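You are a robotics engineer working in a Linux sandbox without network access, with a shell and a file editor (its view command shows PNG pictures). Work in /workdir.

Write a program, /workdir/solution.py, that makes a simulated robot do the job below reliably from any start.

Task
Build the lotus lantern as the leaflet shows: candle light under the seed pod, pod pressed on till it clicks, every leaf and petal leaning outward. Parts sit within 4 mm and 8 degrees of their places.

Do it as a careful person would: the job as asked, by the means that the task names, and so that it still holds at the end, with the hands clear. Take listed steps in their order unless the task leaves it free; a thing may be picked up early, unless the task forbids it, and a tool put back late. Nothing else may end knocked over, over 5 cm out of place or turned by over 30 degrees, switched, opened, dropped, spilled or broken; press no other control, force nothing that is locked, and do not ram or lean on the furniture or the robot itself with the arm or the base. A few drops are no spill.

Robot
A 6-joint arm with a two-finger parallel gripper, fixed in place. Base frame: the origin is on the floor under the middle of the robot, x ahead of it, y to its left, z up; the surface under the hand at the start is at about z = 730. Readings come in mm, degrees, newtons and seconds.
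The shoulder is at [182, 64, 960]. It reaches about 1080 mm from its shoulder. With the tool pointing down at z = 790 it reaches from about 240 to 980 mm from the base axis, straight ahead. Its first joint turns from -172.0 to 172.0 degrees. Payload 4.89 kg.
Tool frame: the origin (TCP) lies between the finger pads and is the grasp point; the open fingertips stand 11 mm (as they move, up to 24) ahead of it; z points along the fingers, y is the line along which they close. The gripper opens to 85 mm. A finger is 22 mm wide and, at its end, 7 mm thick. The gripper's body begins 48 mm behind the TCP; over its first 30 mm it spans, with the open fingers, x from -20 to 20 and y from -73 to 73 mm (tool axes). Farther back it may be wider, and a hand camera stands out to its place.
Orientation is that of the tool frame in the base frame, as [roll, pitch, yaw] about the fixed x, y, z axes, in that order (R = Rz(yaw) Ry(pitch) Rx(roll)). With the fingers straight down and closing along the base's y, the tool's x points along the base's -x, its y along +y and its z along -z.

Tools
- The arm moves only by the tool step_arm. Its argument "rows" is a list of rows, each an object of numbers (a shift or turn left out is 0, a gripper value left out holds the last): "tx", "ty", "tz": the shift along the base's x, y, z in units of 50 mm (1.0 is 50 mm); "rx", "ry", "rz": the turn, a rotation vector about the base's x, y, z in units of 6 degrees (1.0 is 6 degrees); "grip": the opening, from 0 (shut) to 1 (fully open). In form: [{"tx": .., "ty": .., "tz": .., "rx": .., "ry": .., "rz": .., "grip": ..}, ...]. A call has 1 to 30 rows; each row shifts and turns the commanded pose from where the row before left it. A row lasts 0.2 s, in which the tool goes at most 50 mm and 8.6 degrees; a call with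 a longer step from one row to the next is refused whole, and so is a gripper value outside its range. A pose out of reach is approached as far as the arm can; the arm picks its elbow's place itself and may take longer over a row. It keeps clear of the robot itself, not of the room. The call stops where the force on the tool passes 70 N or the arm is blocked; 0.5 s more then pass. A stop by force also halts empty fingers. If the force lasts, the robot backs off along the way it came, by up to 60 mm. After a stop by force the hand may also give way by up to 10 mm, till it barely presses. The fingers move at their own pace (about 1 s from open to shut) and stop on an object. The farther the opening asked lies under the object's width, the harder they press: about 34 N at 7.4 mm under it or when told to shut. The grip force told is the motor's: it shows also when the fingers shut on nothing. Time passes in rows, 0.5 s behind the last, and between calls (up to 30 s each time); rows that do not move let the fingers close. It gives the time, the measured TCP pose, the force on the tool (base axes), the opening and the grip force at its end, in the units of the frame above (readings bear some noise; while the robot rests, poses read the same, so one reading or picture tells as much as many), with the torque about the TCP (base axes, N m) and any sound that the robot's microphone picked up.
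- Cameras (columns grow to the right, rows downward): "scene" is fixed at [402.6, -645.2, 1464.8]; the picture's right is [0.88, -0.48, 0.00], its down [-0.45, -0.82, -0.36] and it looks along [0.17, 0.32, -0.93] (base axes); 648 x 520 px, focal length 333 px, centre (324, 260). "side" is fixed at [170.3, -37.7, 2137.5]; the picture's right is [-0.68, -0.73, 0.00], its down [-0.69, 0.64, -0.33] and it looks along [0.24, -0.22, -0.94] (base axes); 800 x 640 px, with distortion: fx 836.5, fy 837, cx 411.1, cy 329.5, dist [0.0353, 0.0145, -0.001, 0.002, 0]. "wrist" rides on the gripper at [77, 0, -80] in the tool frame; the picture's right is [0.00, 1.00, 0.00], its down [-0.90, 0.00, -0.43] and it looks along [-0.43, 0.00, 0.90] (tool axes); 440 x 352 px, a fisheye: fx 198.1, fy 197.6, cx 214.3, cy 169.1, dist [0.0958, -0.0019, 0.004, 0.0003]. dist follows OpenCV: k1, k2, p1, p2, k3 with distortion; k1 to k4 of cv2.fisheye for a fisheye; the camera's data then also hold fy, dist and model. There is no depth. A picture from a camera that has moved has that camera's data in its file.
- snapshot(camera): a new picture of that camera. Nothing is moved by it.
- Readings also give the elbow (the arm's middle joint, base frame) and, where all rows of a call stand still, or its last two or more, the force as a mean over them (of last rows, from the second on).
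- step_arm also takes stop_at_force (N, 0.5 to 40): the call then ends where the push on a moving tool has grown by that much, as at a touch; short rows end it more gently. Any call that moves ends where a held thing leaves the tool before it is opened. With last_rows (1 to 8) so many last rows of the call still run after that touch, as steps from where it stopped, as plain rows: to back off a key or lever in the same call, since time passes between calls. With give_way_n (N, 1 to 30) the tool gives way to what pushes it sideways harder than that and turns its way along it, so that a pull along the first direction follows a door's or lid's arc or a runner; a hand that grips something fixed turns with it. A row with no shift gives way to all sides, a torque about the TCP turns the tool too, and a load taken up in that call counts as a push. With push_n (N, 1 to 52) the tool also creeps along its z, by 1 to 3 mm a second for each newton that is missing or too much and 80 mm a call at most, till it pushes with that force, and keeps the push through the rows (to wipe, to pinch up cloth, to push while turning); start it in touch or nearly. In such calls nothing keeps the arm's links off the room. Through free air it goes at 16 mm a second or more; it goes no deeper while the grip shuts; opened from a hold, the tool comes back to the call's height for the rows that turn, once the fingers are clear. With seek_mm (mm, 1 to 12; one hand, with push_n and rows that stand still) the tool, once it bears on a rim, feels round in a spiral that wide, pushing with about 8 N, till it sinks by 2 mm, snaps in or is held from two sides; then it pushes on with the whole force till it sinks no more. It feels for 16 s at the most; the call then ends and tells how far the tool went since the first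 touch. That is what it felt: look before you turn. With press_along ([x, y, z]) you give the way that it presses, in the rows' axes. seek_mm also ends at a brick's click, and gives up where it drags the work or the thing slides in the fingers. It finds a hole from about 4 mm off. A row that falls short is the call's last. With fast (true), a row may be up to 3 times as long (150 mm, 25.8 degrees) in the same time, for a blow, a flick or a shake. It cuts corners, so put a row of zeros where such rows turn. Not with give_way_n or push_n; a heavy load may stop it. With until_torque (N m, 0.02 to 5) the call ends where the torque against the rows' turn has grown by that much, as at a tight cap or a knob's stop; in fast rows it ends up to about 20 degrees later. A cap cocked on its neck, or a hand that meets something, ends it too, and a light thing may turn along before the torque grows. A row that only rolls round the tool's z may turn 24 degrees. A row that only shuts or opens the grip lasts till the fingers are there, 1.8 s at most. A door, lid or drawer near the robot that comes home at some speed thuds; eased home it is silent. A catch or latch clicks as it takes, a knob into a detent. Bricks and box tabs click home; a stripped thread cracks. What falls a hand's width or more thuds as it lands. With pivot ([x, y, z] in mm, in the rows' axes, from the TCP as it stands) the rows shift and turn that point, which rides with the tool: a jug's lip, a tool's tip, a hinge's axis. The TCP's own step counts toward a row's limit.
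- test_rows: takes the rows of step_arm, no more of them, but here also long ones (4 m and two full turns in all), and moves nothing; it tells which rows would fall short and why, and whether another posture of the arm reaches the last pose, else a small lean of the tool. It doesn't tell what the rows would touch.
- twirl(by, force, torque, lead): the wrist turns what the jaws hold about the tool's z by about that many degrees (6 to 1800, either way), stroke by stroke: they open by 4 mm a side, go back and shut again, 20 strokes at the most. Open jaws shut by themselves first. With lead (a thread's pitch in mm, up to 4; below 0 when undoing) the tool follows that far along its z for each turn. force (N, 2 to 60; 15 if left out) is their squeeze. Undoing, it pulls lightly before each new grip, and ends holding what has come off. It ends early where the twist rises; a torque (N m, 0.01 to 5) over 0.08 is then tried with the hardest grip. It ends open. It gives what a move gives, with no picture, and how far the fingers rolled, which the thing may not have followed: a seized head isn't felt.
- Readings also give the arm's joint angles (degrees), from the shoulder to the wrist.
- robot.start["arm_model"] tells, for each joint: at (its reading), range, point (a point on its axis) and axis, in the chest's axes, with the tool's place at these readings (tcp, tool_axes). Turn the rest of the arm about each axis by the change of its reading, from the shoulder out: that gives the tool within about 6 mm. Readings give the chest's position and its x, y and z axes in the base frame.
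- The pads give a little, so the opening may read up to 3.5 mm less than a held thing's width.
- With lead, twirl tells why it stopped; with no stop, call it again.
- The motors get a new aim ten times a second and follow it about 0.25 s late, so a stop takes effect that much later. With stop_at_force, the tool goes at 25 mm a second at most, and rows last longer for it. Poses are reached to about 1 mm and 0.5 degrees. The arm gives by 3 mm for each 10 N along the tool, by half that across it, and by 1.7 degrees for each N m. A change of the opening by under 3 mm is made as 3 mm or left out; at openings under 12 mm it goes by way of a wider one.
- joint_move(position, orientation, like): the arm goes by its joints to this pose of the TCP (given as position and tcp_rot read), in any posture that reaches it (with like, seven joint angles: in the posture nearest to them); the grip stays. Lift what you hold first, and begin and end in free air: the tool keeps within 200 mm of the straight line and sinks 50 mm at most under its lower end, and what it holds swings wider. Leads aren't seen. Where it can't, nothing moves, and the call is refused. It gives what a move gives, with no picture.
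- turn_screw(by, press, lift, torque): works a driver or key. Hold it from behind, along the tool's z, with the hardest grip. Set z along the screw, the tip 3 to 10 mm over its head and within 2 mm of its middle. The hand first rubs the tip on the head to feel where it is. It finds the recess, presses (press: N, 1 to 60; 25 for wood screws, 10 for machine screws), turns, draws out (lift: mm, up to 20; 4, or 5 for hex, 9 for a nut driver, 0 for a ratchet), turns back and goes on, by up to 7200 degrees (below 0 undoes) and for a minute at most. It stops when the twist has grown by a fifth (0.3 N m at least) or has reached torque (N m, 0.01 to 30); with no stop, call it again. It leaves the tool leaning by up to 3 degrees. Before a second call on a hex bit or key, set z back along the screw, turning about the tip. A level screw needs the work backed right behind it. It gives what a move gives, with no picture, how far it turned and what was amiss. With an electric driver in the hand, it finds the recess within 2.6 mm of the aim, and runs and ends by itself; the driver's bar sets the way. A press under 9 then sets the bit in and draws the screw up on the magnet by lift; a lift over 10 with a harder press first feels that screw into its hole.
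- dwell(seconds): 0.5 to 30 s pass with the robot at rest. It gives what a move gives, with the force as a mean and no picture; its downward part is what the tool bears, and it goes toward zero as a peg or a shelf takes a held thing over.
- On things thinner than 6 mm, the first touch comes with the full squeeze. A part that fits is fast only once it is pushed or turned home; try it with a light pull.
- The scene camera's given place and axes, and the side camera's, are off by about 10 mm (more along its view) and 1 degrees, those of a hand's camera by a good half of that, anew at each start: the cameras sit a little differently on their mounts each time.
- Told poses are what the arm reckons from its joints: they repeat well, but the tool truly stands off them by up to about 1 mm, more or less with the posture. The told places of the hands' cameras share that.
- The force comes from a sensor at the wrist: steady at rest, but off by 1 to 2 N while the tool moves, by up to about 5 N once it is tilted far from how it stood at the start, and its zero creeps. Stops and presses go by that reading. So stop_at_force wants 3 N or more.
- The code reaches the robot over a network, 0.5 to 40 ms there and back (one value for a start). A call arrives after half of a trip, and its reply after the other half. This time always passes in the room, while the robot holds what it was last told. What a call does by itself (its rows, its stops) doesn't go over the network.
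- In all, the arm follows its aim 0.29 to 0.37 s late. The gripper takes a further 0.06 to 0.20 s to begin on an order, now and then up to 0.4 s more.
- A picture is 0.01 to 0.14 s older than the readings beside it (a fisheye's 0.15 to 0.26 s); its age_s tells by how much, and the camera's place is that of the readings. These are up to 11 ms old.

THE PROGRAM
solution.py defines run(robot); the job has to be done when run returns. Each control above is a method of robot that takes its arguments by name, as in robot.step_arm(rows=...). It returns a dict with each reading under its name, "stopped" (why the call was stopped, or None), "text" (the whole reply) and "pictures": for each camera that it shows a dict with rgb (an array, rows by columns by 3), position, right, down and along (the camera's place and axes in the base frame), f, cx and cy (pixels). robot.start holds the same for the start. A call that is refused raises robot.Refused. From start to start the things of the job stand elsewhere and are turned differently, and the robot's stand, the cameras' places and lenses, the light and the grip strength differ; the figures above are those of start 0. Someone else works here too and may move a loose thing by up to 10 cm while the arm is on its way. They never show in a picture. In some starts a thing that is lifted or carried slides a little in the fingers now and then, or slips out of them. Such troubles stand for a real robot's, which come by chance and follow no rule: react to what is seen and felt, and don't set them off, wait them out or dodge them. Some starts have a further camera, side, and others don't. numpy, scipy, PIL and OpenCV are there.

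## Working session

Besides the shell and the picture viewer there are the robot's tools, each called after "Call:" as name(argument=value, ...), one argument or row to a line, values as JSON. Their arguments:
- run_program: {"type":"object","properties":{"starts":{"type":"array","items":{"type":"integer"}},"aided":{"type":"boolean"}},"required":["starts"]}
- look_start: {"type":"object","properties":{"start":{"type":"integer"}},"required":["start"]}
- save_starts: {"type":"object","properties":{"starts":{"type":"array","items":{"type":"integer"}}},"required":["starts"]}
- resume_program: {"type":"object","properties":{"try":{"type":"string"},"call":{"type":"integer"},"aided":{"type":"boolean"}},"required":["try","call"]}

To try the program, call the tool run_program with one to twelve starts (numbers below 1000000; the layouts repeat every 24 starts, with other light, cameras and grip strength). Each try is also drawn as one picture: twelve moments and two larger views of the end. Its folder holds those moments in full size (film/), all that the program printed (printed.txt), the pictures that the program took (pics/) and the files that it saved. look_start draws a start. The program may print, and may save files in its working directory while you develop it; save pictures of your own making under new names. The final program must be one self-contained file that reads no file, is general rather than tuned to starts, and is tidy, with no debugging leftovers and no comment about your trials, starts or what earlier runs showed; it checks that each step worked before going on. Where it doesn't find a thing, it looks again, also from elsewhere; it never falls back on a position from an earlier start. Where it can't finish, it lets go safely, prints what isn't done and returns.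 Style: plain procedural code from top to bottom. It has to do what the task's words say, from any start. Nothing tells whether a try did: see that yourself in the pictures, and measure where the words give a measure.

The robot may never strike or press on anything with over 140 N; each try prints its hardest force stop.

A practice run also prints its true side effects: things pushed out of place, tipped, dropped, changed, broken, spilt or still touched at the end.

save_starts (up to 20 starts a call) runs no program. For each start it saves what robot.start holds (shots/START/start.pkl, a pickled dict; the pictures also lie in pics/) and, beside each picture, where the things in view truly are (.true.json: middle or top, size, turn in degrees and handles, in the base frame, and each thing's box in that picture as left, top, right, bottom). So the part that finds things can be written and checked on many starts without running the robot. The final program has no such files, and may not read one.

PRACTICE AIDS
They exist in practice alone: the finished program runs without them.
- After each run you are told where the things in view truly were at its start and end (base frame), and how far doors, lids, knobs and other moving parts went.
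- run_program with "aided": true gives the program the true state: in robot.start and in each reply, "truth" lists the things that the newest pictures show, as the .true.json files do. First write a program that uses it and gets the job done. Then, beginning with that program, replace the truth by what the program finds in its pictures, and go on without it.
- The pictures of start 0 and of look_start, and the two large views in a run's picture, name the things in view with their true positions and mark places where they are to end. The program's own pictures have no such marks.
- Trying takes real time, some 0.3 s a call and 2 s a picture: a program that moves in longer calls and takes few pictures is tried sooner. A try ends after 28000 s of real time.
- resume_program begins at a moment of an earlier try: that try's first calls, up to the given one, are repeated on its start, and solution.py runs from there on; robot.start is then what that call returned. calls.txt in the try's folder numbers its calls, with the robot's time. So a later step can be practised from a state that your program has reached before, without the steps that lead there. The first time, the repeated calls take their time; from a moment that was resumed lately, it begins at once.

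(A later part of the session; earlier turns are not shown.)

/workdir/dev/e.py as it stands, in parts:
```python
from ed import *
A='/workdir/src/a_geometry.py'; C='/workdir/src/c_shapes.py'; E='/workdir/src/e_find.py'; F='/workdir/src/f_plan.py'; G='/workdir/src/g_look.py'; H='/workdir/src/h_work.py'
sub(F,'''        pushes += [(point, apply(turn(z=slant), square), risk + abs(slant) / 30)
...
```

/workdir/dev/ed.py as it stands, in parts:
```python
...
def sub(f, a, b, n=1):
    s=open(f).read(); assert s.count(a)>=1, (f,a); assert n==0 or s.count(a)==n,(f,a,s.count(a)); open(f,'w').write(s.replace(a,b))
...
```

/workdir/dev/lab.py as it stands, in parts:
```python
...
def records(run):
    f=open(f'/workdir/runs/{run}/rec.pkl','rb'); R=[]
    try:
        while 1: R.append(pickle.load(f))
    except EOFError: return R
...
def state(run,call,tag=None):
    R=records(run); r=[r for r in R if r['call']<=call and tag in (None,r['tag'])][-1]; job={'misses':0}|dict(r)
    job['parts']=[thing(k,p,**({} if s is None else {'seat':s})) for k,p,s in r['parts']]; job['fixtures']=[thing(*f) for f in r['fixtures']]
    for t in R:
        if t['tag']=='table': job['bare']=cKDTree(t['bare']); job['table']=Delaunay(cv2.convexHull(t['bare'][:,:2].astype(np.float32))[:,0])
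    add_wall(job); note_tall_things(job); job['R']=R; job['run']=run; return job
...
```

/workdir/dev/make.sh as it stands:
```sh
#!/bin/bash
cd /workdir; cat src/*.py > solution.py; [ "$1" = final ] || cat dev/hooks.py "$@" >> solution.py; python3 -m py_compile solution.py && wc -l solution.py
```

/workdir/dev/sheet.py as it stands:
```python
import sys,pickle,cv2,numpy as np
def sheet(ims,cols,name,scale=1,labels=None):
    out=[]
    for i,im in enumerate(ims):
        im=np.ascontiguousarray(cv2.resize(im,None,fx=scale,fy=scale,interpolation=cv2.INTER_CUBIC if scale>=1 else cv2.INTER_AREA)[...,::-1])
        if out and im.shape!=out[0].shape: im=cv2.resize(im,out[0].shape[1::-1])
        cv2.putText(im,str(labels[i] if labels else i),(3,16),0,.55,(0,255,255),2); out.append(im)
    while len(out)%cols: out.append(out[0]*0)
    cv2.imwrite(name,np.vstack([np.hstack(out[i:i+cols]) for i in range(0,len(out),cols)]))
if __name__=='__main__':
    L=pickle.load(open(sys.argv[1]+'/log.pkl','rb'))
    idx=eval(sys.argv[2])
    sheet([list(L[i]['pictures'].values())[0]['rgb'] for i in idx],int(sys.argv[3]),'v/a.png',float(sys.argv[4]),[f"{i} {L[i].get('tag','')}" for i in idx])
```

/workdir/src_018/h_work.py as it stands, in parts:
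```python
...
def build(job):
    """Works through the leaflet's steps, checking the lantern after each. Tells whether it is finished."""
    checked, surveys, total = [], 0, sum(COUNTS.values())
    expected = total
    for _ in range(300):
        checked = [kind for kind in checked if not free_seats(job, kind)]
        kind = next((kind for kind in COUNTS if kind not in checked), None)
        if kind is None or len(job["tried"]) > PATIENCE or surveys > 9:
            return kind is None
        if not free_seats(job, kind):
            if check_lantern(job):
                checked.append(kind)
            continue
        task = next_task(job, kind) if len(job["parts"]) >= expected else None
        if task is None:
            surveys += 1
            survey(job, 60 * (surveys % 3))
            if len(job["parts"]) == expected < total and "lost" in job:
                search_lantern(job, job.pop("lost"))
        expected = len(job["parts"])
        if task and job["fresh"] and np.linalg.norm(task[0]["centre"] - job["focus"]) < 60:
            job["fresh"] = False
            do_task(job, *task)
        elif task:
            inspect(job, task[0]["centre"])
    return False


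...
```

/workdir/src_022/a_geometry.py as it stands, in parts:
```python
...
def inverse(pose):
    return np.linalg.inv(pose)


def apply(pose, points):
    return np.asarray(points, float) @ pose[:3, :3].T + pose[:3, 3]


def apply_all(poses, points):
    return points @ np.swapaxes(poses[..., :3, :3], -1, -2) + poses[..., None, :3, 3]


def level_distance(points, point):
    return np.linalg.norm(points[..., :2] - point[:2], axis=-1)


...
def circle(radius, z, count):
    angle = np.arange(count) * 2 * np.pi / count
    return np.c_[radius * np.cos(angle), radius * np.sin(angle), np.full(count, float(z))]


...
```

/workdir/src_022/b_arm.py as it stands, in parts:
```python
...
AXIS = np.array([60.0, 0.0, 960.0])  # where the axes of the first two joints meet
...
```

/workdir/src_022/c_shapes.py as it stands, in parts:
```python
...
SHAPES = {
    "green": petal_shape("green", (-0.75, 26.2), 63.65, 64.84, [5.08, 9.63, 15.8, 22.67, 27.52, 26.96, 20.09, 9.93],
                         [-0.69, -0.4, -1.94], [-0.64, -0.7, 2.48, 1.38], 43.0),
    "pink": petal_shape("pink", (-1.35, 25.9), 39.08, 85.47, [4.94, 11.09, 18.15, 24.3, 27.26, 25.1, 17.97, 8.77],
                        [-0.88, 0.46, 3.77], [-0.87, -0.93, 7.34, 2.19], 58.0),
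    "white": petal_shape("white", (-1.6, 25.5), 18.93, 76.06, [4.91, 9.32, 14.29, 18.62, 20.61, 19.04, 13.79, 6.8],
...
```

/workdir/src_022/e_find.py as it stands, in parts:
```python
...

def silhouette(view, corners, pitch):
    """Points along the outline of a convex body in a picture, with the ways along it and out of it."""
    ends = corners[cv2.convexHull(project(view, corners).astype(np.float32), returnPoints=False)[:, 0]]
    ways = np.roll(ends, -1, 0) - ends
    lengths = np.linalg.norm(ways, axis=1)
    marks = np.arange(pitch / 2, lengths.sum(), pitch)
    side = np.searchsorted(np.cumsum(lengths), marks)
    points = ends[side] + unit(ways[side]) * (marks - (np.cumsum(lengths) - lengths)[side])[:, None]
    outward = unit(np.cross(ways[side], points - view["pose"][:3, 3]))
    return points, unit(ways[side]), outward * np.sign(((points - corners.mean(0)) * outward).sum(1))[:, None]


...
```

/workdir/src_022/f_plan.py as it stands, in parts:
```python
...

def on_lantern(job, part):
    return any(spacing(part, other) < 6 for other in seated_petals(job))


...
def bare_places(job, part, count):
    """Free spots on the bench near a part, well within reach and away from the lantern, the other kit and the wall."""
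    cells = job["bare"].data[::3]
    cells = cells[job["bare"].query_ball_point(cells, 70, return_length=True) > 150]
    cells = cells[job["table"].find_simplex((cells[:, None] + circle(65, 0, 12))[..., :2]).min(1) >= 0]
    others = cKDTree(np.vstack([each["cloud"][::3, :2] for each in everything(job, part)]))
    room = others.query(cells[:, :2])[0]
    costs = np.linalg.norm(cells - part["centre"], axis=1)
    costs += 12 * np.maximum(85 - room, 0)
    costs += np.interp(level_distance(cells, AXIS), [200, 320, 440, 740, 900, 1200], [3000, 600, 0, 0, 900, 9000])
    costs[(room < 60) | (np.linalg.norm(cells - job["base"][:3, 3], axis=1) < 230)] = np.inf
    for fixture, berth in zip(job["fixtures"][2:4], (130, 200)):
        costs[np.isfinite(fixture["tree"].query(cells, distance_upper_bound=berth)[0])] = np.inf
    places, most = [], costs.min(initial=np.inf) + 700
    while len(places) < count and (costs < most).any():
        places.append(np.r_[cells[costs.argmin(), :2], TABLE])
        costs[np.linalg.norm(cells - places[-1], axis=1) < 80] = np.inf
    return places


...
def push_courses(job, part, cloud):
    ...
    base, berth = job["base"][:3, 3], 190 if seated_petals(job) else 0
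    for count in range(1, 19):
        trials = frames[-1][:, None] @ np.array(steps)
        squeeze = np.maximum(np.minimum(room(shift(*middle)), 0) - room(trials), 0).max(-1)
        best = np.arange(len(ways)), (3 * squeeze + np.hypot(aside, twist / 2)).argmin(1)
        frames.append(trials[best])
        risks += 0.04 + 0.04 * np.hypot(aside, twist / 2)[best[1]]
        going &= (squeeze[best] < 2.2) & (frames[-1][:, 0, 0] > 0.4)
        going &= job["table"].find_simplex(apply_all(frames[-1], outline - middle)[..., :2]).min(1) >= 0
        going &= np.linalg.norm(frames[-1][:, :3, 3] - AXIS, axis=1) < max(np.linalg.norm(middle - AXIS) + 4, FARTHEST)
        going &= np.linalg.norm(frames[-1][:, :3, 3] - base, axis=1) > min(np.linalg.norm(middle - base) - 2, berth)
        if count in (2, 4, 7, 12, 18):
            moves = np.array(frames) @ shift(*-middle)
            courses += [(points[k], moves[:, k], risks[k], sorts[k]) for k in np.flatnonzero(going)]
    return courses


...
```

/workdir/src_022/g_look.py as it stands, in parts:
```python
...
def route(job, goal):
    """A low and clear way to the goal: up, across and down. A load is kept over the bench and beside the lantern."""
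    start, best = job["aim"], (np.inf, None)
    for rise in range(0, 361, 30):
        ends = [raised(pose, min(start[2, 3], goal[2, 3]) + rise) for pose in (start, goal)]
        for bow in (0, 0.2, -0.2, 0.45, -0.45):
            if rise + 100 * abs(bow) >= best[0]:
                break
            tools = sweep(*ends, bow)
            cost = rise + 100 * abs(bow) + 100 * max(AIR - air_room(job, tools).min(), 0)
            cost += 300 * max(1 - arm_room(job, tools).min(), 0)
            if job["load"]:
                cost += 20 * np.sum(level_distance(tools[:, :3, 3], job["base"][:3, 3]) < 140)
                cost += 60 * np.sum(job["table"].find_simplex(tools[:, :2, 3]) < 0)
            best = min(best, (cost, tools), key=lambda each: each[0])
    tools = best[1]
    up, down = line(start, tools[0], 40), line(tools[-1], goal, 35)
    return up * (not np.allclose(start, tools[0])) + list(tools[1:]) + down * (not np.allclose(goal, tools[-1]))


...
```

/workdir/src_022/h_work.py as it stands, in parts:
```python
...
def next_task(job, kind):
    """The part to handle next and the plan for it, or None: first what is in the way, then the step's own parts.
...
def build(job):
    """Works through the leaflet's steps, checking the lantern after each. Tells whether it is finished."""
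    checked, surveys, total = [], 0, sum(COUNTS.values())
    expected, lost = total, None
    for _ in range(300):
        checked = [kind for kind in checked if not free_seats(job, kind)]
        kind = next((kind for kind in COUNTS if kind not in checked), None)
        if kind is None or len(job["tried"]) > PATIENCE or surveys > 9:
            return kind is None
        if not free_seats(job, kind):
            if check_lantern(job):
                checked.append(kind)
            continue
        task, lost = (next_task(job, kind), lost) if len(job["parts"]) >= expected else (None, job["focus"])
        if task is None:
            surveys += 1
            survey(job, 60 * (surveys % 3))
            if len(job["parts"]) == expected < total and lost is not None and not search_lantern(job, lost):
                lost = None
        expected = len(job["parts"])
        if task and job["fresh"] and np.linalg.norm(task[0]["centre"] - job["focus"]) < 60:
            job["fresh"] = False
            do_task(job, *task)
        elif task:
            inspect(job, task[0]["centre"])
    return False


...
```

```bash
cd /workdir/dev; cat > t84.py <<'E'
from lab import *
from scipy.spatial import ConvexHull
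A=[];B=[]
for d in sorted(glob.glob('/workdir/runs/02[12]_start*')):
    run=os.path.basename(d); R=records(run); job=state(run,10**6)
    H=ConvexHull(job['table'].points).equations
    first=next(r for r in R if r['tag']=='update'); P0=[apply(p,SHAPES[k]['centre']) for k,p,s in first['parts']]
    o=[]
    for r in R:
        if r['tag']=='task' and r['call']<1500:
            k,p=r['part']; c=apply(p,SHAPES[k]['centre']); e=-(H[:,:2]@c[:2]+H[:,2]).max(); orig=min(np.linalg.norm(c-q) for q in P0)<12
            (A if orig else B).append(e)
            if e<125: o.append('%s%s%d(%d,%d)'%('' if orig else '*',k[0],e,*apply(inverse(job['bench']),c)[:2]))
    T=apply(inverse(job['bench']),job['bare'].data)
    print(run[-3:],T.min(0)[:2].round(),T.max(0)[:2].round(),'robot',apply(inverse(job['bench']),AXIS)[:2].round(),' '.join(o))
    records.cache_clear()
print(len(A),np.percentile(A,[0,5,10,25,50]),len(B),np.percentile(B,[0,5,10,25,50]))
E
python3 t84.py
```

```text
339 [-424. -680.] [424. 488.] robot [-566.  386.] *g68(-352,65) *g80(-343,-159) *w110(-312,-71) *w112(-311,-239) *w71(-352,-345)
340 [-432. -672.] [416. 488.] robot [-564.  340.] *w117(-312,-95)
345 [-424. -680.] [408. 488.] robot [-621.  326.] *g68(-353,-374) *p86(-335,-23) *w88(-335,-216)
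346 [-424. -680.] [416. 480.] robot [-617.  334.] *g69(-354,-368) *w109(-311,88) *w76(-344,-23) *w111(-312,-152) *w104(-319,-264) *w102(-321,-264)
348 [-432. -680.] [424. 480.] robot [-610.  348.] *p117(-311,-80) *p118(-303,136) *w71(-360,-351) *w95(-336,-223) *w73(-352,15)
352 [-424. -680.] [416. 488.] robot [-668.  283.] *w72(-351,-127) *w106(-317,-206)
354 [-424. -680.] [416. 480.] robot [-615.  337.] *g80(-343,-351) *p79(-344,-183) *w111(-312,-16)
355 [-424. -680.] [408. 488.] robot [-670.  330.] *g89(-334,-328) *w86(-334,-40) *w71(-351,-152)
356 [-424. -680.] [416. 488.] robot [-618.  384.] g107(-316,-185) *p118(-304,-65) *p68(-355,-305) *w86(-279,401) *w91(-328,160)
357 [-432. -680.] [408. 488.] robot [-571.  429.] p123(47,364) *p79(-343,87) p124(-296,211) *p71(-351,96) *w66(-359,-16) *w120(-311,-240) *w77(-351,-336)
336 [-432. -680.] [408. 488.] robot [-568.  333.] p124(87,363) *p90(-336,-48) *w69(-359,-143)
337 [-448. -680.] [416. 488.] robot [-583.  316.] *p103(-335,-48) *w67(-367,-135) *w70(-359,-257)
338 [-488. -680.] [440. 488.] robot [-671.  429.] *g67(-375,-312) *p121(-344,24) p113(-313,308) *p109(-343,119) *w114(-368,-103)
342 [-424. -680.] [408. 488.] robot [-619.  282.] *w81(-342,-168) *w68(-355,-272) *w65(-355,-393)
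343 [-432. -680.] [424. 488.] robot [-610.  347.] *g84(-336,88) *g71(-360,-351) *w65(-360,-40) *w86(-343,-151)
349 [-432. -680.] [424. 480.] robot [-627.  263.] p114(58,365) *p98(-322,-337) *w111(-311,-224)
350 [-424. -680.] [416. 488.] robot [-620.  280.] *c121(82,366) *g100(-321,-384) *p88(-335,-144)
351 [-424. -680.] [416. 480.] robot [-572.  274.] *p105(-318,-88) *p119(-303,-319) *w104(-319,-207)
358 [-440. -680.] [416. 488.] robot [-577.  276.] *p118(-316,-107) *w72(-353,-392) *w114(-318,-231)
359 [-424. -680.] [416. 480.] robot [-671.  278.] p120(81,359) *p108(-315,-33) *g77(-343,-391) *g51(-370,-398) *p104(-271,375) *w119(-304,-127)
420 [107.01 136.92 151.54 197.94 251.39] 292 [ 51.21  71.58  84.91 128.85 190.48]
```

```bash
cd /workdir/dev; diff -r ../src ../src_022 && echo unchanged; cat ed.py; cat > e90.py <<'E'
from ed import *
F='/workdir/src/f_plan.py'; H='/workdir/src/h_work.py'
sub(F,'''    """Free spots on the bench near a part, well within reach and away from the lantern, the other kit and the wall."""
''','''    """Free spots near a part, well within reach and away from the bench's edge, the lantern, the other kit and wall."""
''',1)
sub(F,'''    cells = cells[job["table"].find_simplex((cells[:, None] + circle(65, 0, 12))[..., :2]).min(1) >= 0]
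''','''    cells = cells[on_bench(job, cells[:, None] + circle(65, 0, 12)).all(1)]
''',1)
sub(F,'''    costs += 12 * np.maximum(85 - room, 0)
''','''    costs += 12 * np.maximum(85 - room, 0)
    costs += sum(80 * ~on_bench(job, cells[:, None] + circle(margin, 0, 12)).all(1) for margin in (85, 105, 125))
''',1)
sub(F,'''        going &= job["table"].find_simplex(apply_all(frames[-1], outline - middle)[..., :2]).min(1) >= 0
''','''        going &= on_bench(job, apply_all(frames[-1], outline - middle)).all(1)
''',1)
sub(F,'''def on_lantern(job, part):
''','''def on_bench(job, points):
    return job["table"].find_simplex(points[..., :2]) >= 0


def on_lantern(job, part):
''',1)
sub('/workdir/src/g_look.py','''np.sum(job["table"].find_simplex(tools[:, :2, 3]) < 0)''','''np.sum(~on_bench(job, tools[:, :3, 3]))''',1)
sub(H,'''        task, lost = (next_task(job, kind), lost) if len(job["parts"]) >= expected else (None, job["focus"])
''','''        task = next_task(job, kind) if len(job["parts"]) >= expected else None
        if len(job["parts"]) < expected and level_distance(job["focus"], job["base"][:3, 3]) < 280:
            lost = job["focus"]
''',1)
E
python3 e90.py; grep -n "on_bench\|find_simplex" ../src/*.py; awk 'length>120' ../src/*.py
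```

```text
unchanged
import re
def sub(f, a, b, n=1):
    s=open(f).read(); assert s.count(a)>=1, (f,a); assert n==0 or s.count(a)==n,(f,a,s.count(a)); open(f,'w').write(s.replace(a,b))
def cut(f, start, end, new):
    s=open(f).read(); i=s.index(start); j=s.index(end,i+1) if end else len(s); open(f,'w').write(s[:i]+new+s[j:])
../src/e_find.py:321:    possible = (job["table"].find_simplex(cells[..., :2]) >= 0) & (level_distance(cells, AXIS) > 260)
../src/f_plan.py:83:def on_bench(job, points):
../src/f_plan.py:84:    return job["table"].find_simplex(points[..., :2]) >= 0
../src/f_plan.py:302:    cells = cells[on_bench(job, cells[:, None] + circle(65, 0, 12)).all(1)]
../src/f_plan.py:307:    costs += sum(80 * ~on_bench(job, cells[:, None] + circle(margin, 0, 12)).all(1) for margin in (85, 105, 125))
../src/f_plan.py:439:        going &= on_bench(job, apply_all(frames[-1], outline - middle)).all(1)
../src/g_look.py:45:                cost += 60 * np.sum(~on_bench(job, tools[:, :3, 3]))
```

```bash
cd /workdir/dev; cat > e91.py <<'E'
from ed import *
F='/workdir/src/f_plan.py'; E_='/workdir/src/e_find.py'
s='''def on_bench(job, points):
    return job["table"].find_simplex(points[..., :2]) >= 0


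'''
sub(F,s,'')
sub(E_,'def silhouette(',s+'def silhouette(')
sub(E_,'(job["table"].find_simplex(cells[..., :2]) >= 0) &','on_bench(job, cells) &')
E
python3 e91.py; cat > t85.py <<'E'
from lab import *
for run,call in (('018_start300',1538),('018_start304',1387),('018_start311',1784),('019_start322',1275),('019_start322',2531),('019_start322',2874),('022_start342',1066),('022_start342',1164)):
    job=state(run,call); print(run,call,level_distance(job['focus'],job['base'][:3,3]).round()); records.cache_clear()
E
python3 t85.py; (python3 t20.py "[19,20,12,3,9,10]" > /tmp/a.txt &  python3 t20.py "[6,5,8,11,17,18,21]" > /tmp/b.txt; wait); cat /tmp/a.txt /tmp/b.txt
```

```text
018_start300 1538 369.0
018_start304 1387 423.0
018_start311 1784 113.0
019_start322 1275 291.0
019_start322 2531 226.0
019_start322 2874 525.0
022_start342 1066 452.0
022_start342 1164 436.0
19 t23 . . pi5 wh2 wh2 wh4 wh2 grDRAG19 gr4 . . . . .* . . . . pi3 . . . wh5 .* . . . . .
20 t33 . . pi2 wh2 gr1 pi1 pi2 pi6 pi1 piPUSH19 whPUSH8 whDRAG13 wh5 . . . . .* . . . . pi2 . pi3 . . wh2 .* . wh2 . . . whDRAG19 wh2 .
12 t27 . . pi3 pi1 wh2 wh2 wh2 wh2 piPUSH8 pi1 whPUSH13 wh4 whDRAG19 gr3 . . . . .* . . . . pi4 . . . .* . . . . wh3 .
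3 t35 . . wh2 wh2 wh5 gr1 pi2 piPUSH13 pi2 grPUSH13 gr5 . . gr1 . . .* . . . . . . . .* . . . . .
9 t18 . . wh2 wh2 gr4 wh4 pi2 piPUSH8 pi2 . . gr1 . gr4 . .* . . . pi2 . . pi4 . . wh2 .* . . . . STUCK []
10 t20 . . wh2 wh3 gr4 gr5 wh3 wh2 pi4 piPUSH13 pi3 . . . . . pi2 . . pi1 .* . . . pi3 . .* . . . wh2 . .
6 t16 . . pi4 pi1 wh2 wh1 wh2 whDRAG13 wh1 . . . wh1 . .* . . .* . . . . .* . . . . .
5 t19 . . wh2 pi1 pi1 whPUSH13 gr1 . . gr4 . . .* . pi5 . . .* . . . wh2 .* . wh2 . wh2 . wh2 . .6
8 t16 . . wh2 wh2 gr1 gr5 . . . . .* pi2 . . pi4 . . . . . wh4 .* .7 wh4 . . .6 .
11 t14 . . pi1 wh4 pi1 wh3 wh2 . . . gr2 . .* . . pi2 .* .7 . . . wh2 .* . . . . .
17 t28 . . pi2 wh2 wh1 pi1 wh7 . . . . .* . . pi2 . pi4 . . . pi1 . wh2 .* . . . wh2 . wh2 .
18 t22 . . wh3 wh2 wh2 gr2 grPUSH19 whPUSH13 wh2 . gr1 . gr3 . . .* . . . pi4 . . . . .* . . . wh2 . .
21 t34 . . pi6 wh1 wh6 wh3 wh2 wh3 gr7 piPUSH5 pi5 . . . . .* . pi2 . . . . piPUSH19 . piPUSH19 . wh2 .* . . . . .
```

```bash
cd /workdir/runs; for r in 018_start300:364 018_start304:330 019_start322:300; do f=${r%:*}; n=${r#*:}; echo == $f; head -$n $f/out.txt | grep -n "left the tool\|SURVEY\|parts 1[89] " | tail -7 | cut -c1-210; tail -n +$n $f/out.txt | grep " parts 20" | head -2 | cut -c1-200; done
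```

```text
== 018_start300
328:1354 2041  SURVEY ['white(-4,-169,z30 r794 t68)', 'white(39,-398,z5 r986 t73)']
363:1504 2264  SURVEY []
1780 2685   parts 20 new ['white(-49,-37,z43 r679 t118) 1.26'] gone [] doubted 0
2026 3010   parts 20 new ['white(-236,-214,z5 r671 t71) 1.57'] gone ['white(-232,-216,z34 r675 t41)'] doubted 0
== 018_start304
62: 294  469  SURVEY ['green(-52,-245,z22 r810 t60)', 'pink(-164,44,z9 r557 t57)', 'pink(-270,242,z9 r401 t58)', 'pink(-267,85,z9 r447 t57)', 'pink(4,172,z34 r683 t46)', 'pink(123,185,z64 r799 t3)', 'pink(213,3
139: 637  977   !! stopped in row 5: the held thing left the tool; the commanded pose is now the measured one ['heard: thud'] [0.2, 0.0, -0.3] 40.3
182: 798 1213   !! stopped in row 5: the held thing left the tool; the commanded pose is now the measured one [] [0.9, -0.8, 0.7] 40.3
268:1109 1691   !! stopped in row 7: the held thing left the tool; the commanded pose is now the measured one ['heard: thud'] [0.8, -0.6, 0.8] 26.4
295:1201 1839   !! stopped in row 18: the held thing left the tool; the commanded pose is now the measured one [] [0.9, -0.8, 0.7] 26.4
301:1220 1860  SURVEY ['white(-52,-341,z6 r874 t71)', 'white(-176,-383,z6 r825 t72)']
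329:1353 2060  SURVEY []
1432 2175   parts 20 new ['white(-69,2,z90 r661 t38) 0.96'] gone [] doubted 0
1474 2250   parts 20 new ['white(214,-201,z64 r1006 t16) 1.17'] gone [] doubted 1
== 019_start322
251:1036 1521   !! stopped in row 17: the held thing left the tool; the commanded pose is now the measured one [] [-0.5, 0.5, -1.1] 26.5
258:1061 1557   parts 19 new [] gone ['white(45,-216,z17 r861 t98)'] doubted 0
259:1061 1557  SURVEY ['white(-219,-53,z6 r555 t72)', 'white(-230,175,z6 r417 t71)', 'white(-272,40,z6 r452 t71)']
274:1147 1680   !! stopped in row 4: the held thing left the tool; the commanded pose is now the measured one [] [-0.2, 0.3, -0.3] 25.8
276:1154 1691   parts 19 new ['white(-277,2,z5 r473 t71) 1.75'] gone [] doubted 1
299:1241 1823  SURVEY []
1864 2787  parts 20 new ['white(26,-224,z39 r851 t35) 0.84'] gone [] doubted 0
2642 3902   parts 20 new ['white(-404,333,z47 r213 t45) 0.82'] gone [] doubted 0
```

```bash
cd /workdir; dev/make.sh final; sed -n 1,30p solution.py; grep -n -i "start [0-9]\|trial\|debug\|open(\|pickle\|truth\|run 0\|earlier" solution.py; grep -n "print(" solution.py; python3 -m pyflakes solution.py 2>&1 | head; grep -n "#" solution.py | cut -c1-170
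```

```text
2206 solution.py
"""Builds the lotus lantern: candle light, seed pod, four leaves, eight pink and six white petals.

Lengths are mm, angles degrees, forces N. A pose is a 4 x 4 matrix in the robot's base frame.
"""
import cv2
import numpy as np
from scipy.interpolate import CubicSpline
from scipy.spatial import Delaunay, cKDTree
from scipy.spatial.transform import Rotation
from scipy.special import softmax

UP = np.array([0.0, 0.0, 1.0])


# ---------------------------------------------------------------- poses

def shift(x=0.0, y=0.0, z=0.0):
    pose = np.eye(4)
    pose[:3, 3] = x, y, z
    return pose


def turn(x=0.0, y=0.0, z=0.0):
    """The turn about a rotation vector."""
    pose = np.eye(4)
    pose[:3, :3] = cv2.Rodrigues(np.radians([float(x), float(y), float(z)]))[0]
    return pose


def motions(steps):
662:    def rate(trials):
663:        return likeness(views, shape, trials) - (0 if base is None else oddness(shape, trials, base))
674:        trials = centres[:, None] @ motions(steps) @ (inverse(centres) @ poses)[:, None]
675:        order = np.argsort(-rate(trials.reshape(-1, 4, 4)).reshape(keep, -1), axis=1)
929:        trials = 0
930:        while shares.max() > -0.3 and trials < 2 * wanted + 3 and sum(part["merit"] > SURE for part in found) < wanted:
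937:                trials += 1 if real else 0.5
1370:        trials = frames[-1][:, None] @ np.array(steps)
1371:        squeeze = np.maximum(np.minimum(room(shift(*middle)), 0) - room(trials), 0).max(-1)
1373:        frames.append(trials[best])
189:            print(f"A part ({job['load'][0]}) slipped out of the fingers.")
2201:        print("Not done: nothing is fitted, as the lantern's base or its leaflet wasn't found.")
2203:        print("The lantern is built.")
2206:        print("Not done. Parts still to be fitted:", ", ".join(missing) or "none, but the last check is missing")
python3.13: No module named pyflakes
15:# ---------------------------------------------------------------- poses
90:# ---------------------------------------------------------------- cameras
130:# ---------------------------------------------------------------- arm
132:AXIS = np.array([60.0, 0.0, 960.0])  # where the axes of the first two joints meet
136:# For angles of the first joint, the least angle of the second that keeps the elbow clear of the robot's body.
234:# ---------------------------------------------------------------- shapes
238:RING_TOP = 50.0  # the height of the ring in the base's middle; the candle goes into it and the pod over it
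240:SAG = 3.0  # how far a petal tips outward in its socket
241:# The base's rings of sockets: count, radius, heading of the first, height of their mouths.
243:COUNTS = {"candle": 1, "pod": 1, "green": 4, "pink": 8, "white": 6}  # in the leaflet's order
245:TAB = (2.35, 6.85, 26.0)  # half its thickness, half its width, its length
246:WIRE = 0.8  # the radius of the wire round a blade
248:STAND_TO_WALL = 1065.0  # the wall closes the bench at the end away from the other kit
429:# ---------------------------------------------------------------- pictures
500:# ---------------------------------------------------------------- the base
591:# ---------------------------------------------------------------- finding things
593:WOOD = np.array([140.0, 106.0, 78.0])  # the bench's colour in neutral light
594:SURE, LIKELY = 1.1, 0.8  # merits with which a part counts as found
794:    # From close by, the wire round a white blade shows both its edges.
944:# ---------------------------------------------------------------- keeping clear
947:ROOM = 4.0  # the least angle to keep from a joint's limit
948:TIGHT = 0.8  # the least room for the fingers
949:PLAY = 0.5  # how much less will do where a part is set down
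950:HOVER = 55.0  # how far over its goal the hand stops to look
951:MOST_LEAN = 78.0  # of the hand, from straight down
1076:# ---------------------------------------------------------------- choosing a grip
1078:EASY = 6.0  # the most that a grip may cost to be taken without more ado
1193:    # The room at both ends is worked out only for the grips that still look best; it also tells about their neighbours.
1304:# ---------------------------------------------------------------- pushing a petal free
1306:FARTHEST = 1070.0  # nothing is pushed farther from the arm's axes than this
1463:# ---------------------------------------------------------------- getting about
1467:AIR = 14.0  # the least room for moves through the air
1468:LOW_FLOOR, HIGH_FLOOR = TABLE + 48, TABLE + 112  # the hand keeps above these: when it knows the bench, and when not
1516:# ---------------------------------------------------------------- looking
1619:    merit = quality + max(colours, quality - 0.4)  # plain edges make up for colours that shade has dulled
1753:# ---------------------------------------------------------------- handling parts
1755:GUARD = 7.0  # a push that ends a careful move
1756:SQUEEZE = 15.0  # how far under a part's width the fingers are told to shut
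1757:# Where to try, in turn, when a petal doesn't go in: outward and sideways.
2024:# ---------------------------------------------------------------- the job
2026:PATIENCE = 100  # how often parts may be handled without ending in the lantern
```

```bash
cd /workdir; cp -r src src_023; cp solution.py dev/final_023.py
```

```text
(no output)
```

Call:
run_program(
  starts=[365,368,371,377,366,379,380,372,363,369],
)

```text
start 365: the program ran to its end; ended at 1639 s after 1133 calls; force stops 0; side effects: none; picture: runs/023_start365/film.png
truly, at the start (base frame, mm): green leaf middle [439.0, -514.0, 732.0], turned -153.0 degrees; green leaf middle [711.0, -669.0, 732.0], turned -82.0 degrees; green leaf middle [670.0, -562.0, 740.0], turned 85.0 degrees; green leaf middle [847.0, -554.0, 752.0], turned -31.0 degrees; pink petal middle [521.0, 31.0, 734.0], turned -18.0 degrees; pink petal middle [837.0, 40.0, 734.0], turned -125.0 degrees; pink petal middle [667.0, -72.0, 746.0], turned 32.0 degrees; pink petal middle [834.0, -42.0, 787.0], turned -4.0 degrees; pink petal middle [576.0, -241.0, 734.0], turned -96.0 degrees; pink petal middle [863.0, -295.0, 734.0], turned -132.0 degrees; pink petal middle [743.0, 35.0, 734.0], turned -50.0 degrees; pink petal middle [828.0, -122.0, 787.0], turned -4.0 degrees; white petal middle [641.0, -631.0, 736.0], turned 18.0 degrees; white petal middle [883.0, -349.0, 736.0], turned 44.0 degrees; white petal middle [803.0, -667.0, 736.0], turned -117.0 degrees; white petal middle [573.0, -380.0, 736.0], turned 21.0 degrees
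truly, at the end (base frame, mm): green leaf middle [771.0, -379.0, 770.0], turned -67.0 degrees; green leaf middle [631.0, -322.0, 770.0], turned -157.0 degrees; green leaf middle [688.0, -181.0, 770.0], turned 113.0 degrees; green leaf middle [829.0, -239.0, 770.0], turned 23.0 degrees; pink petal middle [730.0, -364.0, 801.0], turned -90.0 degrees; pink petal middle [789.0, -220.0, 801.0], turned 45.0 degrees; pink petal middle [730.0, -196.0, 801.0], turned 90.0 degrees; pink petal middle [790.0, -339.0, 801.0], turned -45.0 degrees; pink petal middle [814.0, -280.0, 801.0], turned 0.0 degrees; pink petal middle [646.0, -280.0, 801.0], turned -180.0 degrees; pink petal middle [670.0, -221.0, 801.0], turned 135.0 degrees; pink petal middle [671.0, -340.0, 801.0], turned -135.0 degrees; white petal middle [689.0, -304.0, 816.0], turned -150.0 degrees; white petal middle [689.0, -257.0, 816.0], turned 150.0 degrees; white petal middle [730.0, -233.0, 816.0], turned 90.0 degrees; white petal middle [730.0, -328.0, 816.0], turned -90.0 degrees
A part (pink) slipped out of the fingers.
The lantern is built.

start 368: the program ran to its end; ended at 2066 s after 1318 calls; force stops 0; side effects: none; picture: runs/023_start368/film.png
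truly, at the start (base frame, mm): green leaf middle [630.0, -633.0, 738.0], turned 75.0 degrees; green leaf middle [430.0, -425.0, 732.0], turned -161.0 degrees; green leaf middle [873.0, -681.0, 732.0], turned 128.0 degrees; green leaf middle [691.0, -788.0, 732.0], turned -24.0 degrees; pink petal middle [538.0, -115.0, 787.0], turned 0.0 degrees; pink petal middle [610.0, -115.0, 787.0], turned 0.0 degrees; pink petal middle [410.0, -42.0, 734.0], turned 144.0 degrees; pink petal middle [699.0, -23.0, 734.0], turned 6.0 degrees; pink petal middle [383.0, -242.0, 734.0], turned 74.0 degrees; pink petal middle [557.0, -171.0, 748.0], turned 59.0 degrees; pink petal middle [679.0, -203.0, 750.0], turned -41.0 degrees; pink petal middle [883.0, -83.0, 734.0], turned 14.0 degrees; white petal middle [466.0, -532.0, 739.0], turned -47.0 degrees; white petal middle [474.0, -335.0, 736.0], turned -107.0 degrees; white petal middle [538.0, -740.0, 736.0], turned 170.0 degrees; white petal middle [775.0, -396.0, 736.0], turned 73.0 degrees
truly, at the end (base frame, mm): green leaf middle [729.0, -338.0, 770.0], turned 23.0 degrees; green leaf middle [588.0, -281.0, 770.0], turned 113.0 degrees; green leaf middle [672.0, -479.0, 770.0], turned -67.0 degrees; green leaf middle [531.0, -422.0, 770.0], turned -157.0 degrees; pink petal middle [629.0, -296.0, 801.0], turned 90.0 degrees; pink petal middle [570.0, -321.0, 801.0], turned 135.0 degrees; pink petal middle [546.0, -381.0, 801.0], turned -180.0 degrees; pink petal middle [714.0, -380.0, 801.0], turned 0.0 degrees; pink petal middle [689.0, -321.0, 801.0], turned 45.0 degrees; pink petal middle [571.0, -440.0, 801.0], turned -135.0 degrees; pink petal middle [689.0, -439.0, 801.0], turned -45.0 degrees; pink petal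 middle [630.0, -464.0, 801.0], turned -90.0 degrees; white petal middle [630.0, -428.0, 816.0], turned -90.0 degrees; white petal middle [630.0, -333.0, 816.0], turned 90.0 degrees; white petal middle [589.0, -404.0, 816.0], turned -150.0 degrees; white petal middle [588.0, -357.0, 816.0], turned 150.0 degrees
A part (green) slipped out of the fingers.
The lantern is built.

start 371: the program ran to its end; ended at 1931 s after 1276 calls; force stops 0; side effects: none; picture: runs/023_start371/film.png
truly, at the start (base frame, mm): green leaf middle [575.0, 425.0, 732.0], turned -135.0 degrees; green leaf middle [555.0, 559.0, 768.0], turned 90.0 degrees; green leaf middle [669.0, 497.0, 732.0], turned 42.0 degrees; green leaf middle [562.0, 802.0, 732.0], turned 164.0 degrees; pink petal middle [177.0, 378.0, 734.0], turned -144.0 degrees; pink petal middle [-11.0, 853.0, 734.0], turned 156.0 degrees; pink petal middle [-48.0, 682.0, 741.0], turned -25.0 degrees; pink petal middle [227.0, 718.0, 734.0], turned 97.0 degrees; pink petal middle [66.0, 643.0, 746.0], turned 5.0 degrees; pink petal middle [-21.0, 458.0, 741.0], turned -90.0 degrees; pink petal middle [152.0, 696.0, 739.0], turned -28.0 degrees; pink petal middle [396.0, 730.0, 734.0], turned -46.0 degrees; white petal middle [490.0, 401.0, 739.0], turned -134.0 degrees; white petal middle [436.0, 751.0, 736.0], turned 141.0 degrees; white petal middle [317.0, 403.0, 736.0], turned -92.0 degrees; white petal middle [471.0, 600.0, 790.0], turned 87.0 degrees
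truly, at the end (base frame, mm): green leaf middle [181.0, 539.0, 770.0], turned -157.0 degrees; green leaf middle [239.0, 679.0, 770.0], turned 113.0 degrees; green leaf middle [322.0, 481.0, 770.0], turned -67.0 degrees; green leaf middle [379.0, 622.0, 770.0], turned 23.0 degrees; pink petal middle [196.0, 580.0, 801.0], turned -180.0 degrees; pink petal middle [221.0, 640.0, 801.0], turned 135.0 degrees; pink petal middle [340.0, 521.0, 801.0], turned -45.0 degrees; pink petal middle [339.0, 640.0, 801.0], turned 45.0 degrees; pink petal middle [221.0, 521.0, 801.0], turned -135.0 degrees; pink petal middle [280.0, 664.0, 801.0], turned 90.0 degrees; pink petal middle [281.0, 496.0, 801.0], turned -90.0 degrees; pink petal middle [364.0, 581.0, 801.0], turned 0.0 degrees; white petal middle [257.0, 539.0, 816.0], turned -120.0 degrees; white petal middle [304.0, 539.0, 816.0], turned -60.0 degrees; white petal middle [256.0, 621.0, 816.0], turned 120.0 degrees; white petal middle [233.0, 580.0, 816.0], turned -180.0 degrees
The lantern is built.

start 377: the program ran to its end; ended at 1600 s after 1120 calls; force stops 0; side effects: none; picture: runs/023_start377/film.png
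truly, at the start (base frame, mm): green leaf middle [525.0, -565.0, 747.0], turned -5.0 degrees; green leaf middle [609.0, -555.0, 768.0], turned 0.0 degrees; green leaf middle [679.0, -555.0, 768.0], turned 0.0 degrees; green leaf middle [685.0, -662.0, 732.0], turned 165.0 degrees; pink petal middle [488.0, -147.0, 735.0], turned 176.0 degrees; pink petal middle [610.0, -15.0, 787.0], turned 0.0 degrees; pink petal middle [351.0, -33.0, 734.0], turned -160.0 degrees; pink petal middle [866.0, -26.0, 735.0], turned -78.0 degrees; pink petal middle [776.0, -173.0, 734.0], turned 44.0 degrees; pink petal middle [355.0, -163.0, 734.0], turned 56.0 degrees; pink petal middle [632.0, -138.0, 739.0], turned -79.0 degrees; pink petal middle [754.0, -95.0, 787.0], turned 0.0 degrees; white petal middle [432.0, -428.0, 736.0], turned 81.0 degrees; white petal middle [470.0, -300.0, 736.0], turned -20.0 degrees; white petal middle [519.0, -645.0, 736.0], turned -14.0 degrees; white petal middle [718.0, -507.0, 741.0], turned 130.0 degrees
truly, at the end (base frame, mm): green leaf middle [531.0, -321.0, 770.0], turned -157.0 degrees; green leaf middle [671.0, -379.0, 770.0], turned -67.0 degrees; green leaf middle [589.0, -181.0, 770.0], turned 113.0 degrees; green leaf middle [729.0, -239.0, 770.0], turned 23.0 degrees; pink petal middle [546.0, -280.0, 801.0], turned -180.0 degrees; pink petal middle [714.0, -280.0, 801.0], turned 0.0 degrees; pink petal middle [571.0, -340.0, 801.0], turned -135.0 degrees; pink petal middle [630.0, -364.0, 801.0], turned -90.0 degrees; pink petal middle [690.0, -339.0, 801.0], turned -45.0 degrees; pink petal middle [689.0, -221.0, 801.0], turned 45.0 degrees; pink petal middle [570.0, -221.0, 801.0], turned 135.0 degrees; pink petal middle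 [630.0, -196.0, 801.0], turned 90.0 degrees; white petal middle [589.0, -257.0, 816.0], turned 150.0 degrees; white petal middle [671.0, -304.0, 816.0], turned -30.0 degrees; white petal middle [629.0, -233.0, 816.0], turned 90.0 degrees; white petal middle [630.0, -328.0, 816.0], turned -90.0 degrees
The lantern is built.

start 366: the program ran to its end; ended at 1807 s after 1294 calls; force stops 0; side effects: none; picture: runs/023_start366/film.png
truly, at the start (base frame, mm): green leaf middle [676.0, -676.0, 733.0], turned -166.0 degrees; green leaf middle [870.0, -562.0, 732.0], turned 173.0 degrees; green leaf middle [607.0, -547.0, 751.0], turned -89.0 degrees; green leaf middle [775.0, -541.0, 768.0], turned 3.0 degrees; pink petal middle [430.0, -42.0, 734.0], turned 47.0 degrees; pink petal middle [660.0, -15.0, 787.0], turned 0.0 degrees; pink petal middle [764.0, -141.0, 739.0], turned -21.0 degrees; pink petal middle [804.0, -15.0, 787.0], turned 0.0 degrees; pink petal middle [421.0, -230.0, 734.0], turned 154.0 degrees; pink petal middle [581.0, 26.0, 739.0], turned 120.0 degrees; pink petal middle [894.0, 25.0, 734.0], turned -147.0 degrees; pink petal middle [517.0, -347.0, 734.0], turned -137.0 degrees; white petal middle [564.0, -394.0, 736.0], turned 15.0 degrees; white petal middle [622.0, -647.0, 737.0], turned -38.0 degrees; white petal middle [818.0, -300.0, 736.0], turned -117.0 degrees; white petal middle [722.0, -393.0, 736.0], turned 170.0 degrees
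truly, at the end (base frame, mm): green leaf middle [639.0, -181.0, 770.0], turned 113.0 degrees; green leaf middle [581.0, -321.0, 770.0], turned -157.0 degrees; green leaf middle [722.0, -379.0, 770.0], turned -67.0 degrees; green leaf middle [779.0, -238.0, 770.0], turned 23.0 degrees; pink petal middle [621.0, -221.0, 801.0], turned 135.0 degrees; pink petal middle [621.0, -340.0, 801.0], turned -135.0 degrees; pink petal middle [740.0, -339.0, 801.0], turned -45.0 degrees; pink petal middle [739.0, -220.0, 801.0], turned 45.0 degrees; pink petal middle [680.0, -196.0, 801.0], turned 90.0 degrees; pink petal middle [764.0, -280.0, 801.0], turned 0.0 degrees; pink petal middle [681.0, -364.0, 801.0], turned -90.0 degrees; pink petal middle [596.0, -280.0, 801.0], turned -180.0 degrees; white petal middle [680.0, -328.0, 816.0], turned -90.0 degrees; white petal middle [639.0, -257.0, 816.0], turned 150.0 degrees; white petal middle [639.0, -304.0, 816.0], turned -150.0 degrees; white petal middle [681.0, -232.0, 816.0], turned 90.0 degrees
A part (green) slipped out of the fingers.
A part (pink) slipped out of the fingers.
A part (white) slipped out of the fingers.
The lantern is built.

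start 379: the program ran to its end; ended at 1958 s after 1343 calls; force stops 0; side effects: none; picture: runs/023_start379/film.png
truly, at the start (base frame, mm): green leaf middle [724.0, -597.0, 752.0], turned -172.0 degrees; green leaf middle [826.0, -739.0, 732.0], turned -137.0 degrees; green leaf middle [702.0, -716.0, 732.0], turned 65.0 degrees; green leaf middle [514.0, -404.0, 732.0], turned 125.0 degrees; pink petal middle [641.0, -73.0, 787.0], turned 1.0 degrees; pink petal middle [519.0, -57.0, 734.0], turned -167.0 degrees; pink petal middle [720.0, -25.0, 743.0], turned -84.0 degrees; pink petal middle [946.0, -18.0, 734.0], turned 109.0 degrees; pink petal middle [834.0, 28.0, 734.0], turned 121.0 degrees; pink petal middle [665.0, -192.0, 739.0], turned -34.0 degrees; pink petal middle [473.0, -264.0, 734.0], turned -162.0 degrees; pink petal middle [778.0, -112.0, 746.0], turned -174.0 degrees; white petal middle [598.0, -265.0, 736.0], turned 81.0 degrees; white petal middle [532.0, -675.0, 736.0], turned -171.0 degrees; white petal middle [621.0, -554.0, 742.0], turned 47.0 degrees; white petal middle [848.0, -411.0, 736.0], turned -171.0 degrees
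truly, at the end (base frame, mm): green leaf middle [689.0, -231.0, 770.0], turned 113.0 degrees; green leaf middle [631.0, -372.0, 770.0], turned -157.0 degrees; green leaf middle [772.0, -429.0, 770.0], turned -67.0 degrees; green leaf middle [829.0, -289.0, 770.0], turned 23.0 degrees; pink petal middle [789.0, -271.0, 801.0], turned 45.0 degrees; pink petal middle [671.0, -390.0, 801.0], turned -135.0 degrees; pink petal middle [646.0, -331.0, 801.0], turned -180.0 degrees; pink petal middle [731.0, -414.0, 801.0], turned -90.0 degrees; pink petal middle [729.0, -246.0, 801.0], turned 90.0 degrees; pink petal middle [790.0, -389.0, 801.0], turned -45.0 degrees; pink petal middle [670.0, -271.0, 801.0], turned 135.0 degrees; pink petal middle [814.0, -330.0, 801.0], turned 0.0 degrees; white petal middle [730.0, -283.0, 816.0], turned 90.0 degrees; white petal middle [689.0, -354.0, 816.0], turned -150.0 degrees; white petal middle [689.0, -307.0, 816.0], turned 150.0 degrees; white petal middle [730.0, -378.0, 816.0], turned -90.0 degrees
A part (green) slipped out of the fingers.
The lantern is built.

start 380: the program ran to its end; ended at 2014 s after 1381 calls; force stops 0; side effects: none; picture: runs/023_start380/film.png
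truly, at the start (base frame, mm): green leaf middle [373.0, -568.0, 732.0], turned 176.0 degrees; green leaf middle [445.0, -686.0, 732.0], turned -19.0 degrees; green leaf middle [478.0, -593.0, 732.0], turned 117.0 degrees; green leaf middle [828.0, -426.0, 732.0], turned -78.0 degrees; pink petal middle [464.0, -193.0, 736.0], turned 65.0 degrees; pink petal middle [737.0, -211.0, 744.0], turned 68.0 degrees; pink petal middle [628.0, -78.0, 740.0], turned 178.0 degrees; pink petal middle [844.0, -81.0, 734.0], turned -17.0 degrees; pink petal middle [509.0, -209.0, 735.0], turned 111.0 degrees; pink petal middle [814.0, -332.0, 734.0], turned -128.0 degrees; pink petal middle [414.0, -329.0, 734.0], turned 164.0 degrees; pink petal middle [845.0, -174.0, 734.0], turned 67.0 degrees; white petal middle [833.0, -491.0, 736.0], turned 40.0 degrees; white petal middle [508.0, -435.0, 736.0], turned 26.0 degrees; white petal middle [775.0, -692.0, 753.0], turned 100.0 degrees; white petal middle [657.0, -600.0, 753.0], turned -91.0 degrees
truly, at the end (base frame, mm): green leaf middle [581.0, -421.0, 770.0], turned -157.0 degrees; green leaf middle [721.0, -479.0, 770.0], turned -67.0 degrees; green leaf middle [638.0, -281.0, 770.0], turned 113.0 degrees; green leaf middle [779.0, -338.0, 770.0], turned 23.0 degrees; pink petal middle [739.0, -320.0, 801.0], turned 45.0 degrees; pink petal middle [620.0, -321.0, 801.0], turned 135.0 degrees; pink petal middle [764.0, -380.0, 801.0], turned 0.0 degrees; pink petal middle [680.0, -464.0, 801.0], turned -90.0 degrees; pink petal middle [596.0, -380.0, 801.0], turned -180.0 degrees; pink petal middle [621.0, -440.0, 801.0], turned -135.0 degrees; pink petal middle [740.0, -439.0, 801.0], turned -45.0 degrees; pink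 petal middle [679.0, -296.0, 801.0], turned 90.0 degrees; white petal middle [639.0, -357.0, 816.0], turned 150.0 degrees; white petal middle [680.0, -428.0, 816.0], turned -90.0 degrees; white petal middle [721.0, -356.0, 816.0], turned 30.0 degrees; white petal middle [639.0, -404.0, 816.0], turned -150.0 degrees
The lantern is built.

start 372: the program ran to its end; ended at 1898 s after 1324 calls; force stops 0; side effects: none; picture: runs/023_start372/film.png
truly, at the start (base frame, mm): green leaf middle [602.0, -738.0, 732.0], turned 78.0 degrees; green leaf middle [456.0, -508.0, 732.0], turned 57.0 degrees; green leaf middle [680.0, -617.0, 738.0], turned -57.0 degrees; green leaf middle [803.0, -589.0, 768.0], turned 1.0 degrees; pink petal middle [462.0, -133.0, 734.0], turned -78.0 degrees; pink petal middle [719.0, -97.0, 748.0], turned -173.0 degrees; pink petal middle [542.0, -227.0, 734.0], turned -13.0 degrees; pink petal middle [849.0, -15.0, 734.0], turned 79.0 degrees; pink petal middle [639.0, -184.0, 740.0], turned -29.0 degrees; pink petal middle [505.0, -426.0, 734.0], turned -88.0 degrees; pink petal middle [469.0, -12.0, 734.0], turned -150.0 degrees; pink petal middle [780.0, -189.0, 737.0], turned 165.0 degrees; white petal middle [831.0, -361.0, 736.0], turned 67.0 degrees; white petal middle [621.0, -474.0, 750.0], turned -99.0 degrees; white petal middle [684.0, -496.0, 761.0], turned -141.0 degrees; white petal middle [755.0, -717.0, 736.0], turned -128.0 degrees
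truly, at the end (base frame, mm): green leaf middle [638.0, -231.0, 770.0], turned 113.0 degrees; green leaf middle [779.0, -289.0, 770.0], turned 23.0 degrees; green leaf middle [581.0, -372.0, 770.0], turned -157.0 degrees; green leaf middle [721.0, -429.0, 770.0], turned -67.0 degrees; pink petal middle [596.0, -331.0, 801.0], turned -180.0 degrees; pink petal middle [764.0, -330.0, 801.0], turned 0.0 degrees; pink petal middle [739.0, -389.0, 801.0], turned -45.0 degrees; pink petal middle [680.0, -414.0, 801.0], turned -90.0 degrees; pink petal middle [621.0, -390.0, 801.0], turned -135.0 degrees; pink petal middle [620.0, -271.0, 801.0], turned 135.0 degrees; pink petal middle [679.0, -246.0, 801.0], turned 90.0 degrees; pink petal middle [739.0, -271.0, 801.0], turned 45.0 degrees; white petal middle [679.0, -283.0, 816.0], turned 90.0 degrees; white petal middle [639.0, -307.0, 816.0], turned 150.0 degrees; white petal middle [721.0, -354.0, 816.0], turned -30.0 degrees; white petal middle [639.0, -354.0, 816.0], turned -150.0 degrees
A part (white) slipped out of the fingers.
A part (white) slipped out of the fingers.
The lantern is built.

start 363: the program ran to its end; ended at 1736 s after 1206 calls; force stops 0; side effects: none; picture: runs/023_start363/film.png
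truly, at the start (base frame, mm): green leaf middle [539.0, -655.0, 768.0], turned 0.0 degrees; green leaf middle [596.0, -760.0, 732.0], turned -86.0 degrees; green leaf middle [679.0, -655.0, 768.0], turned 0.0 degrees; green leaf middle [871.0, -652.0, 732.0], turned -134.0 degrees; pink petal middle [548.0, -126.0, 787.0], turned -2.0 degrees; pink petal middle [620.0, -129.0, 787.0], turned -2.0 degrees; pink petal middle [766.0, -118.0, 747.0], turned 84.0 degrees; pink petal middle [732.0, -33.0, 734.0], turned -24.0 degrees; pink petal middle [405.0, -109.0, 734.0], turned -78.0 degrees; pink petal middle [552.0, -193.0, 746.0], turned 118.0 degrees; pink petal middle [368.0, -328.0, 734.0], turned -120.0 degrees; pink petal middle [765.0, -207.0, 744.0], turned 76.0 degrees; white petal middle [645.0, -507.0, 736.0], turned -1.0 degrees; white petal middle [418.0, -677.0, 736.0], turned -132.0 degrees; white petal middle [416.0, -526.0, 736.0], turned -168.0 degrees; white petal middle [428.0, -387.0, 736.0], turned 100.0 degrees
truly, at the end (base frame, mm): green leaf middle [531.0, -422.0, 770.0], turned -157.0 degrees; green leaf middle [729.0, -339.0, 770.0], turned 23.0 degrees; green leaf middle [671.0, -479.0, 770.0], turned -67.0 degrees; green leaf middle [588.0, -281.0, 770.0], turned 113.0 degrees; pink petal middle [690.0, -439.0, 801.0], turned -45.0 degrees; pink petal middle [546.0, -381.0, 801.0], turned -180.0 degrees; pink petal middle [714.0, -380.0, 801.0], turned 0.0 degrees; pink petal middle [630.0, -296.0, 801.0], turned 90.0 degrees; pink petal middle [689.0, -321.0, 801.0], turned 45.0 degrees; pink petal middle [570.0, -321.0, 801.0], turned 135.0 degrees; pink petal middle [571.0, -440.0, 801.0], turned -135.0 degrees; pink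 petal middle [630.0, -464.0, 801.0], turned -90.0 degrees; white petal middle [630.0, -428.0, 816.0], turned -90.0 degrees; white petal middle [629.0, -333.0, 816.0], turned 90.0 degrees; white petal middle [671.0, -404.0, 816.0], turned -30.0 degrees; white petal middle [589.0, -404.0, 816.0], turned -150.0 degrees
The lantern is built.

start 369: the program ran to its end; ended at 3018 s after 2007 calls; force stops 0; side effects: none; picture: runs/023_start369/film.png
truly, at the start (base frame, mm): green leaf middle [644.0, -706.0, 732.0], turned -70.0 degrees; green leaf middle [414.0, -640.0, 732.0], turned 147.0 degrees; green leaf middle [823.0, -577.0, 733.0], turned -47.0 degrees; green leaf middle [757.0, -721.0, 732.0], turned 35.0 degrees; pink petal middle [446.0, -77.0, 734.0], turned 139.0 degrees; pink petal middle [660.0, -65.0, 787.0], turned 0.0 degrees; pink petal middle [732.0, -65.0, 787.0], turned 0.0 degrees; pink petal middle [865.0, -10.0, 734.0], turned 108.0 degrees; pink petal middle [513.0, -225.0, 734.0], turned 85.0 degrees; pink petal middle [464.0, -341.0, 734.0], turned 109.0 degrees; pink petal middle [666.0, -143.0, 744.0], turned 99.0 degrees; pink petal middle [816.0, -135.0, 744.0], turned -110.0 degrees; white petal middle [472.0, -540.0, 736.0], turned -128.0 degrees; white petal middle [805.0, -278.0, 736.0], turned 172.0 degrees; white petal middle [844.0, -657.0, 736.0], turned 108.0 degrees; white petal middle [711.0, -457.0, 736.0], turned 178.0 degrees
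truly, at the end (base frame, mm): green leaf middle [722.0, -429.0, 770.0], turned -67.0 degrees; green leaf middle [581.0, -371.0, 770.0], turned -157.0 degrees; green leaf middle [779.0, -288.0, 770.0], turned 23.0 degrees; green leaf middle [639.0, -231.0, 770.0], turned 113.0 degrees; pink petal middle [621.0, -271.0, 801.0], turned 135.0 degrees; pink petal middle [680.0, -246.0, 801.0], turned 90.0 degrees; pink petal middle [739.0, -270.0, 801.0], turned 45.0 degrees; pink petal middle [740.0, -389.0, 801.0], turned -45.0 degrees; pink petal middle [681.0, -414.0, 801.0], turned -90.0 degrees; pink petal middle [621.0, -389.0, 801.0], turned -135.0 degrees; pink petal middle [764.0, -329.0, 801.0], turned 0.0 degrees; pink petal middle [596.0, -330.0, 801.0], turned -180.0 degrees; white petal middle [639.0, -306.0, 816.0], turned 150.0 degrees; white petal middle [639.0, -354.0, 816.0], turned -150.0 degrees; white petal middle [721.0, -306.0, 816.0], turned 30.0 degrees; white petal middle [681.0, -377.0, 816.0], turned -90.0 degrees
A part (pink) slipped out of the fingers.
A part (white) slipped out of the fingers.
A part (white) slipped out of the fingers.
The lantern is built.
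```

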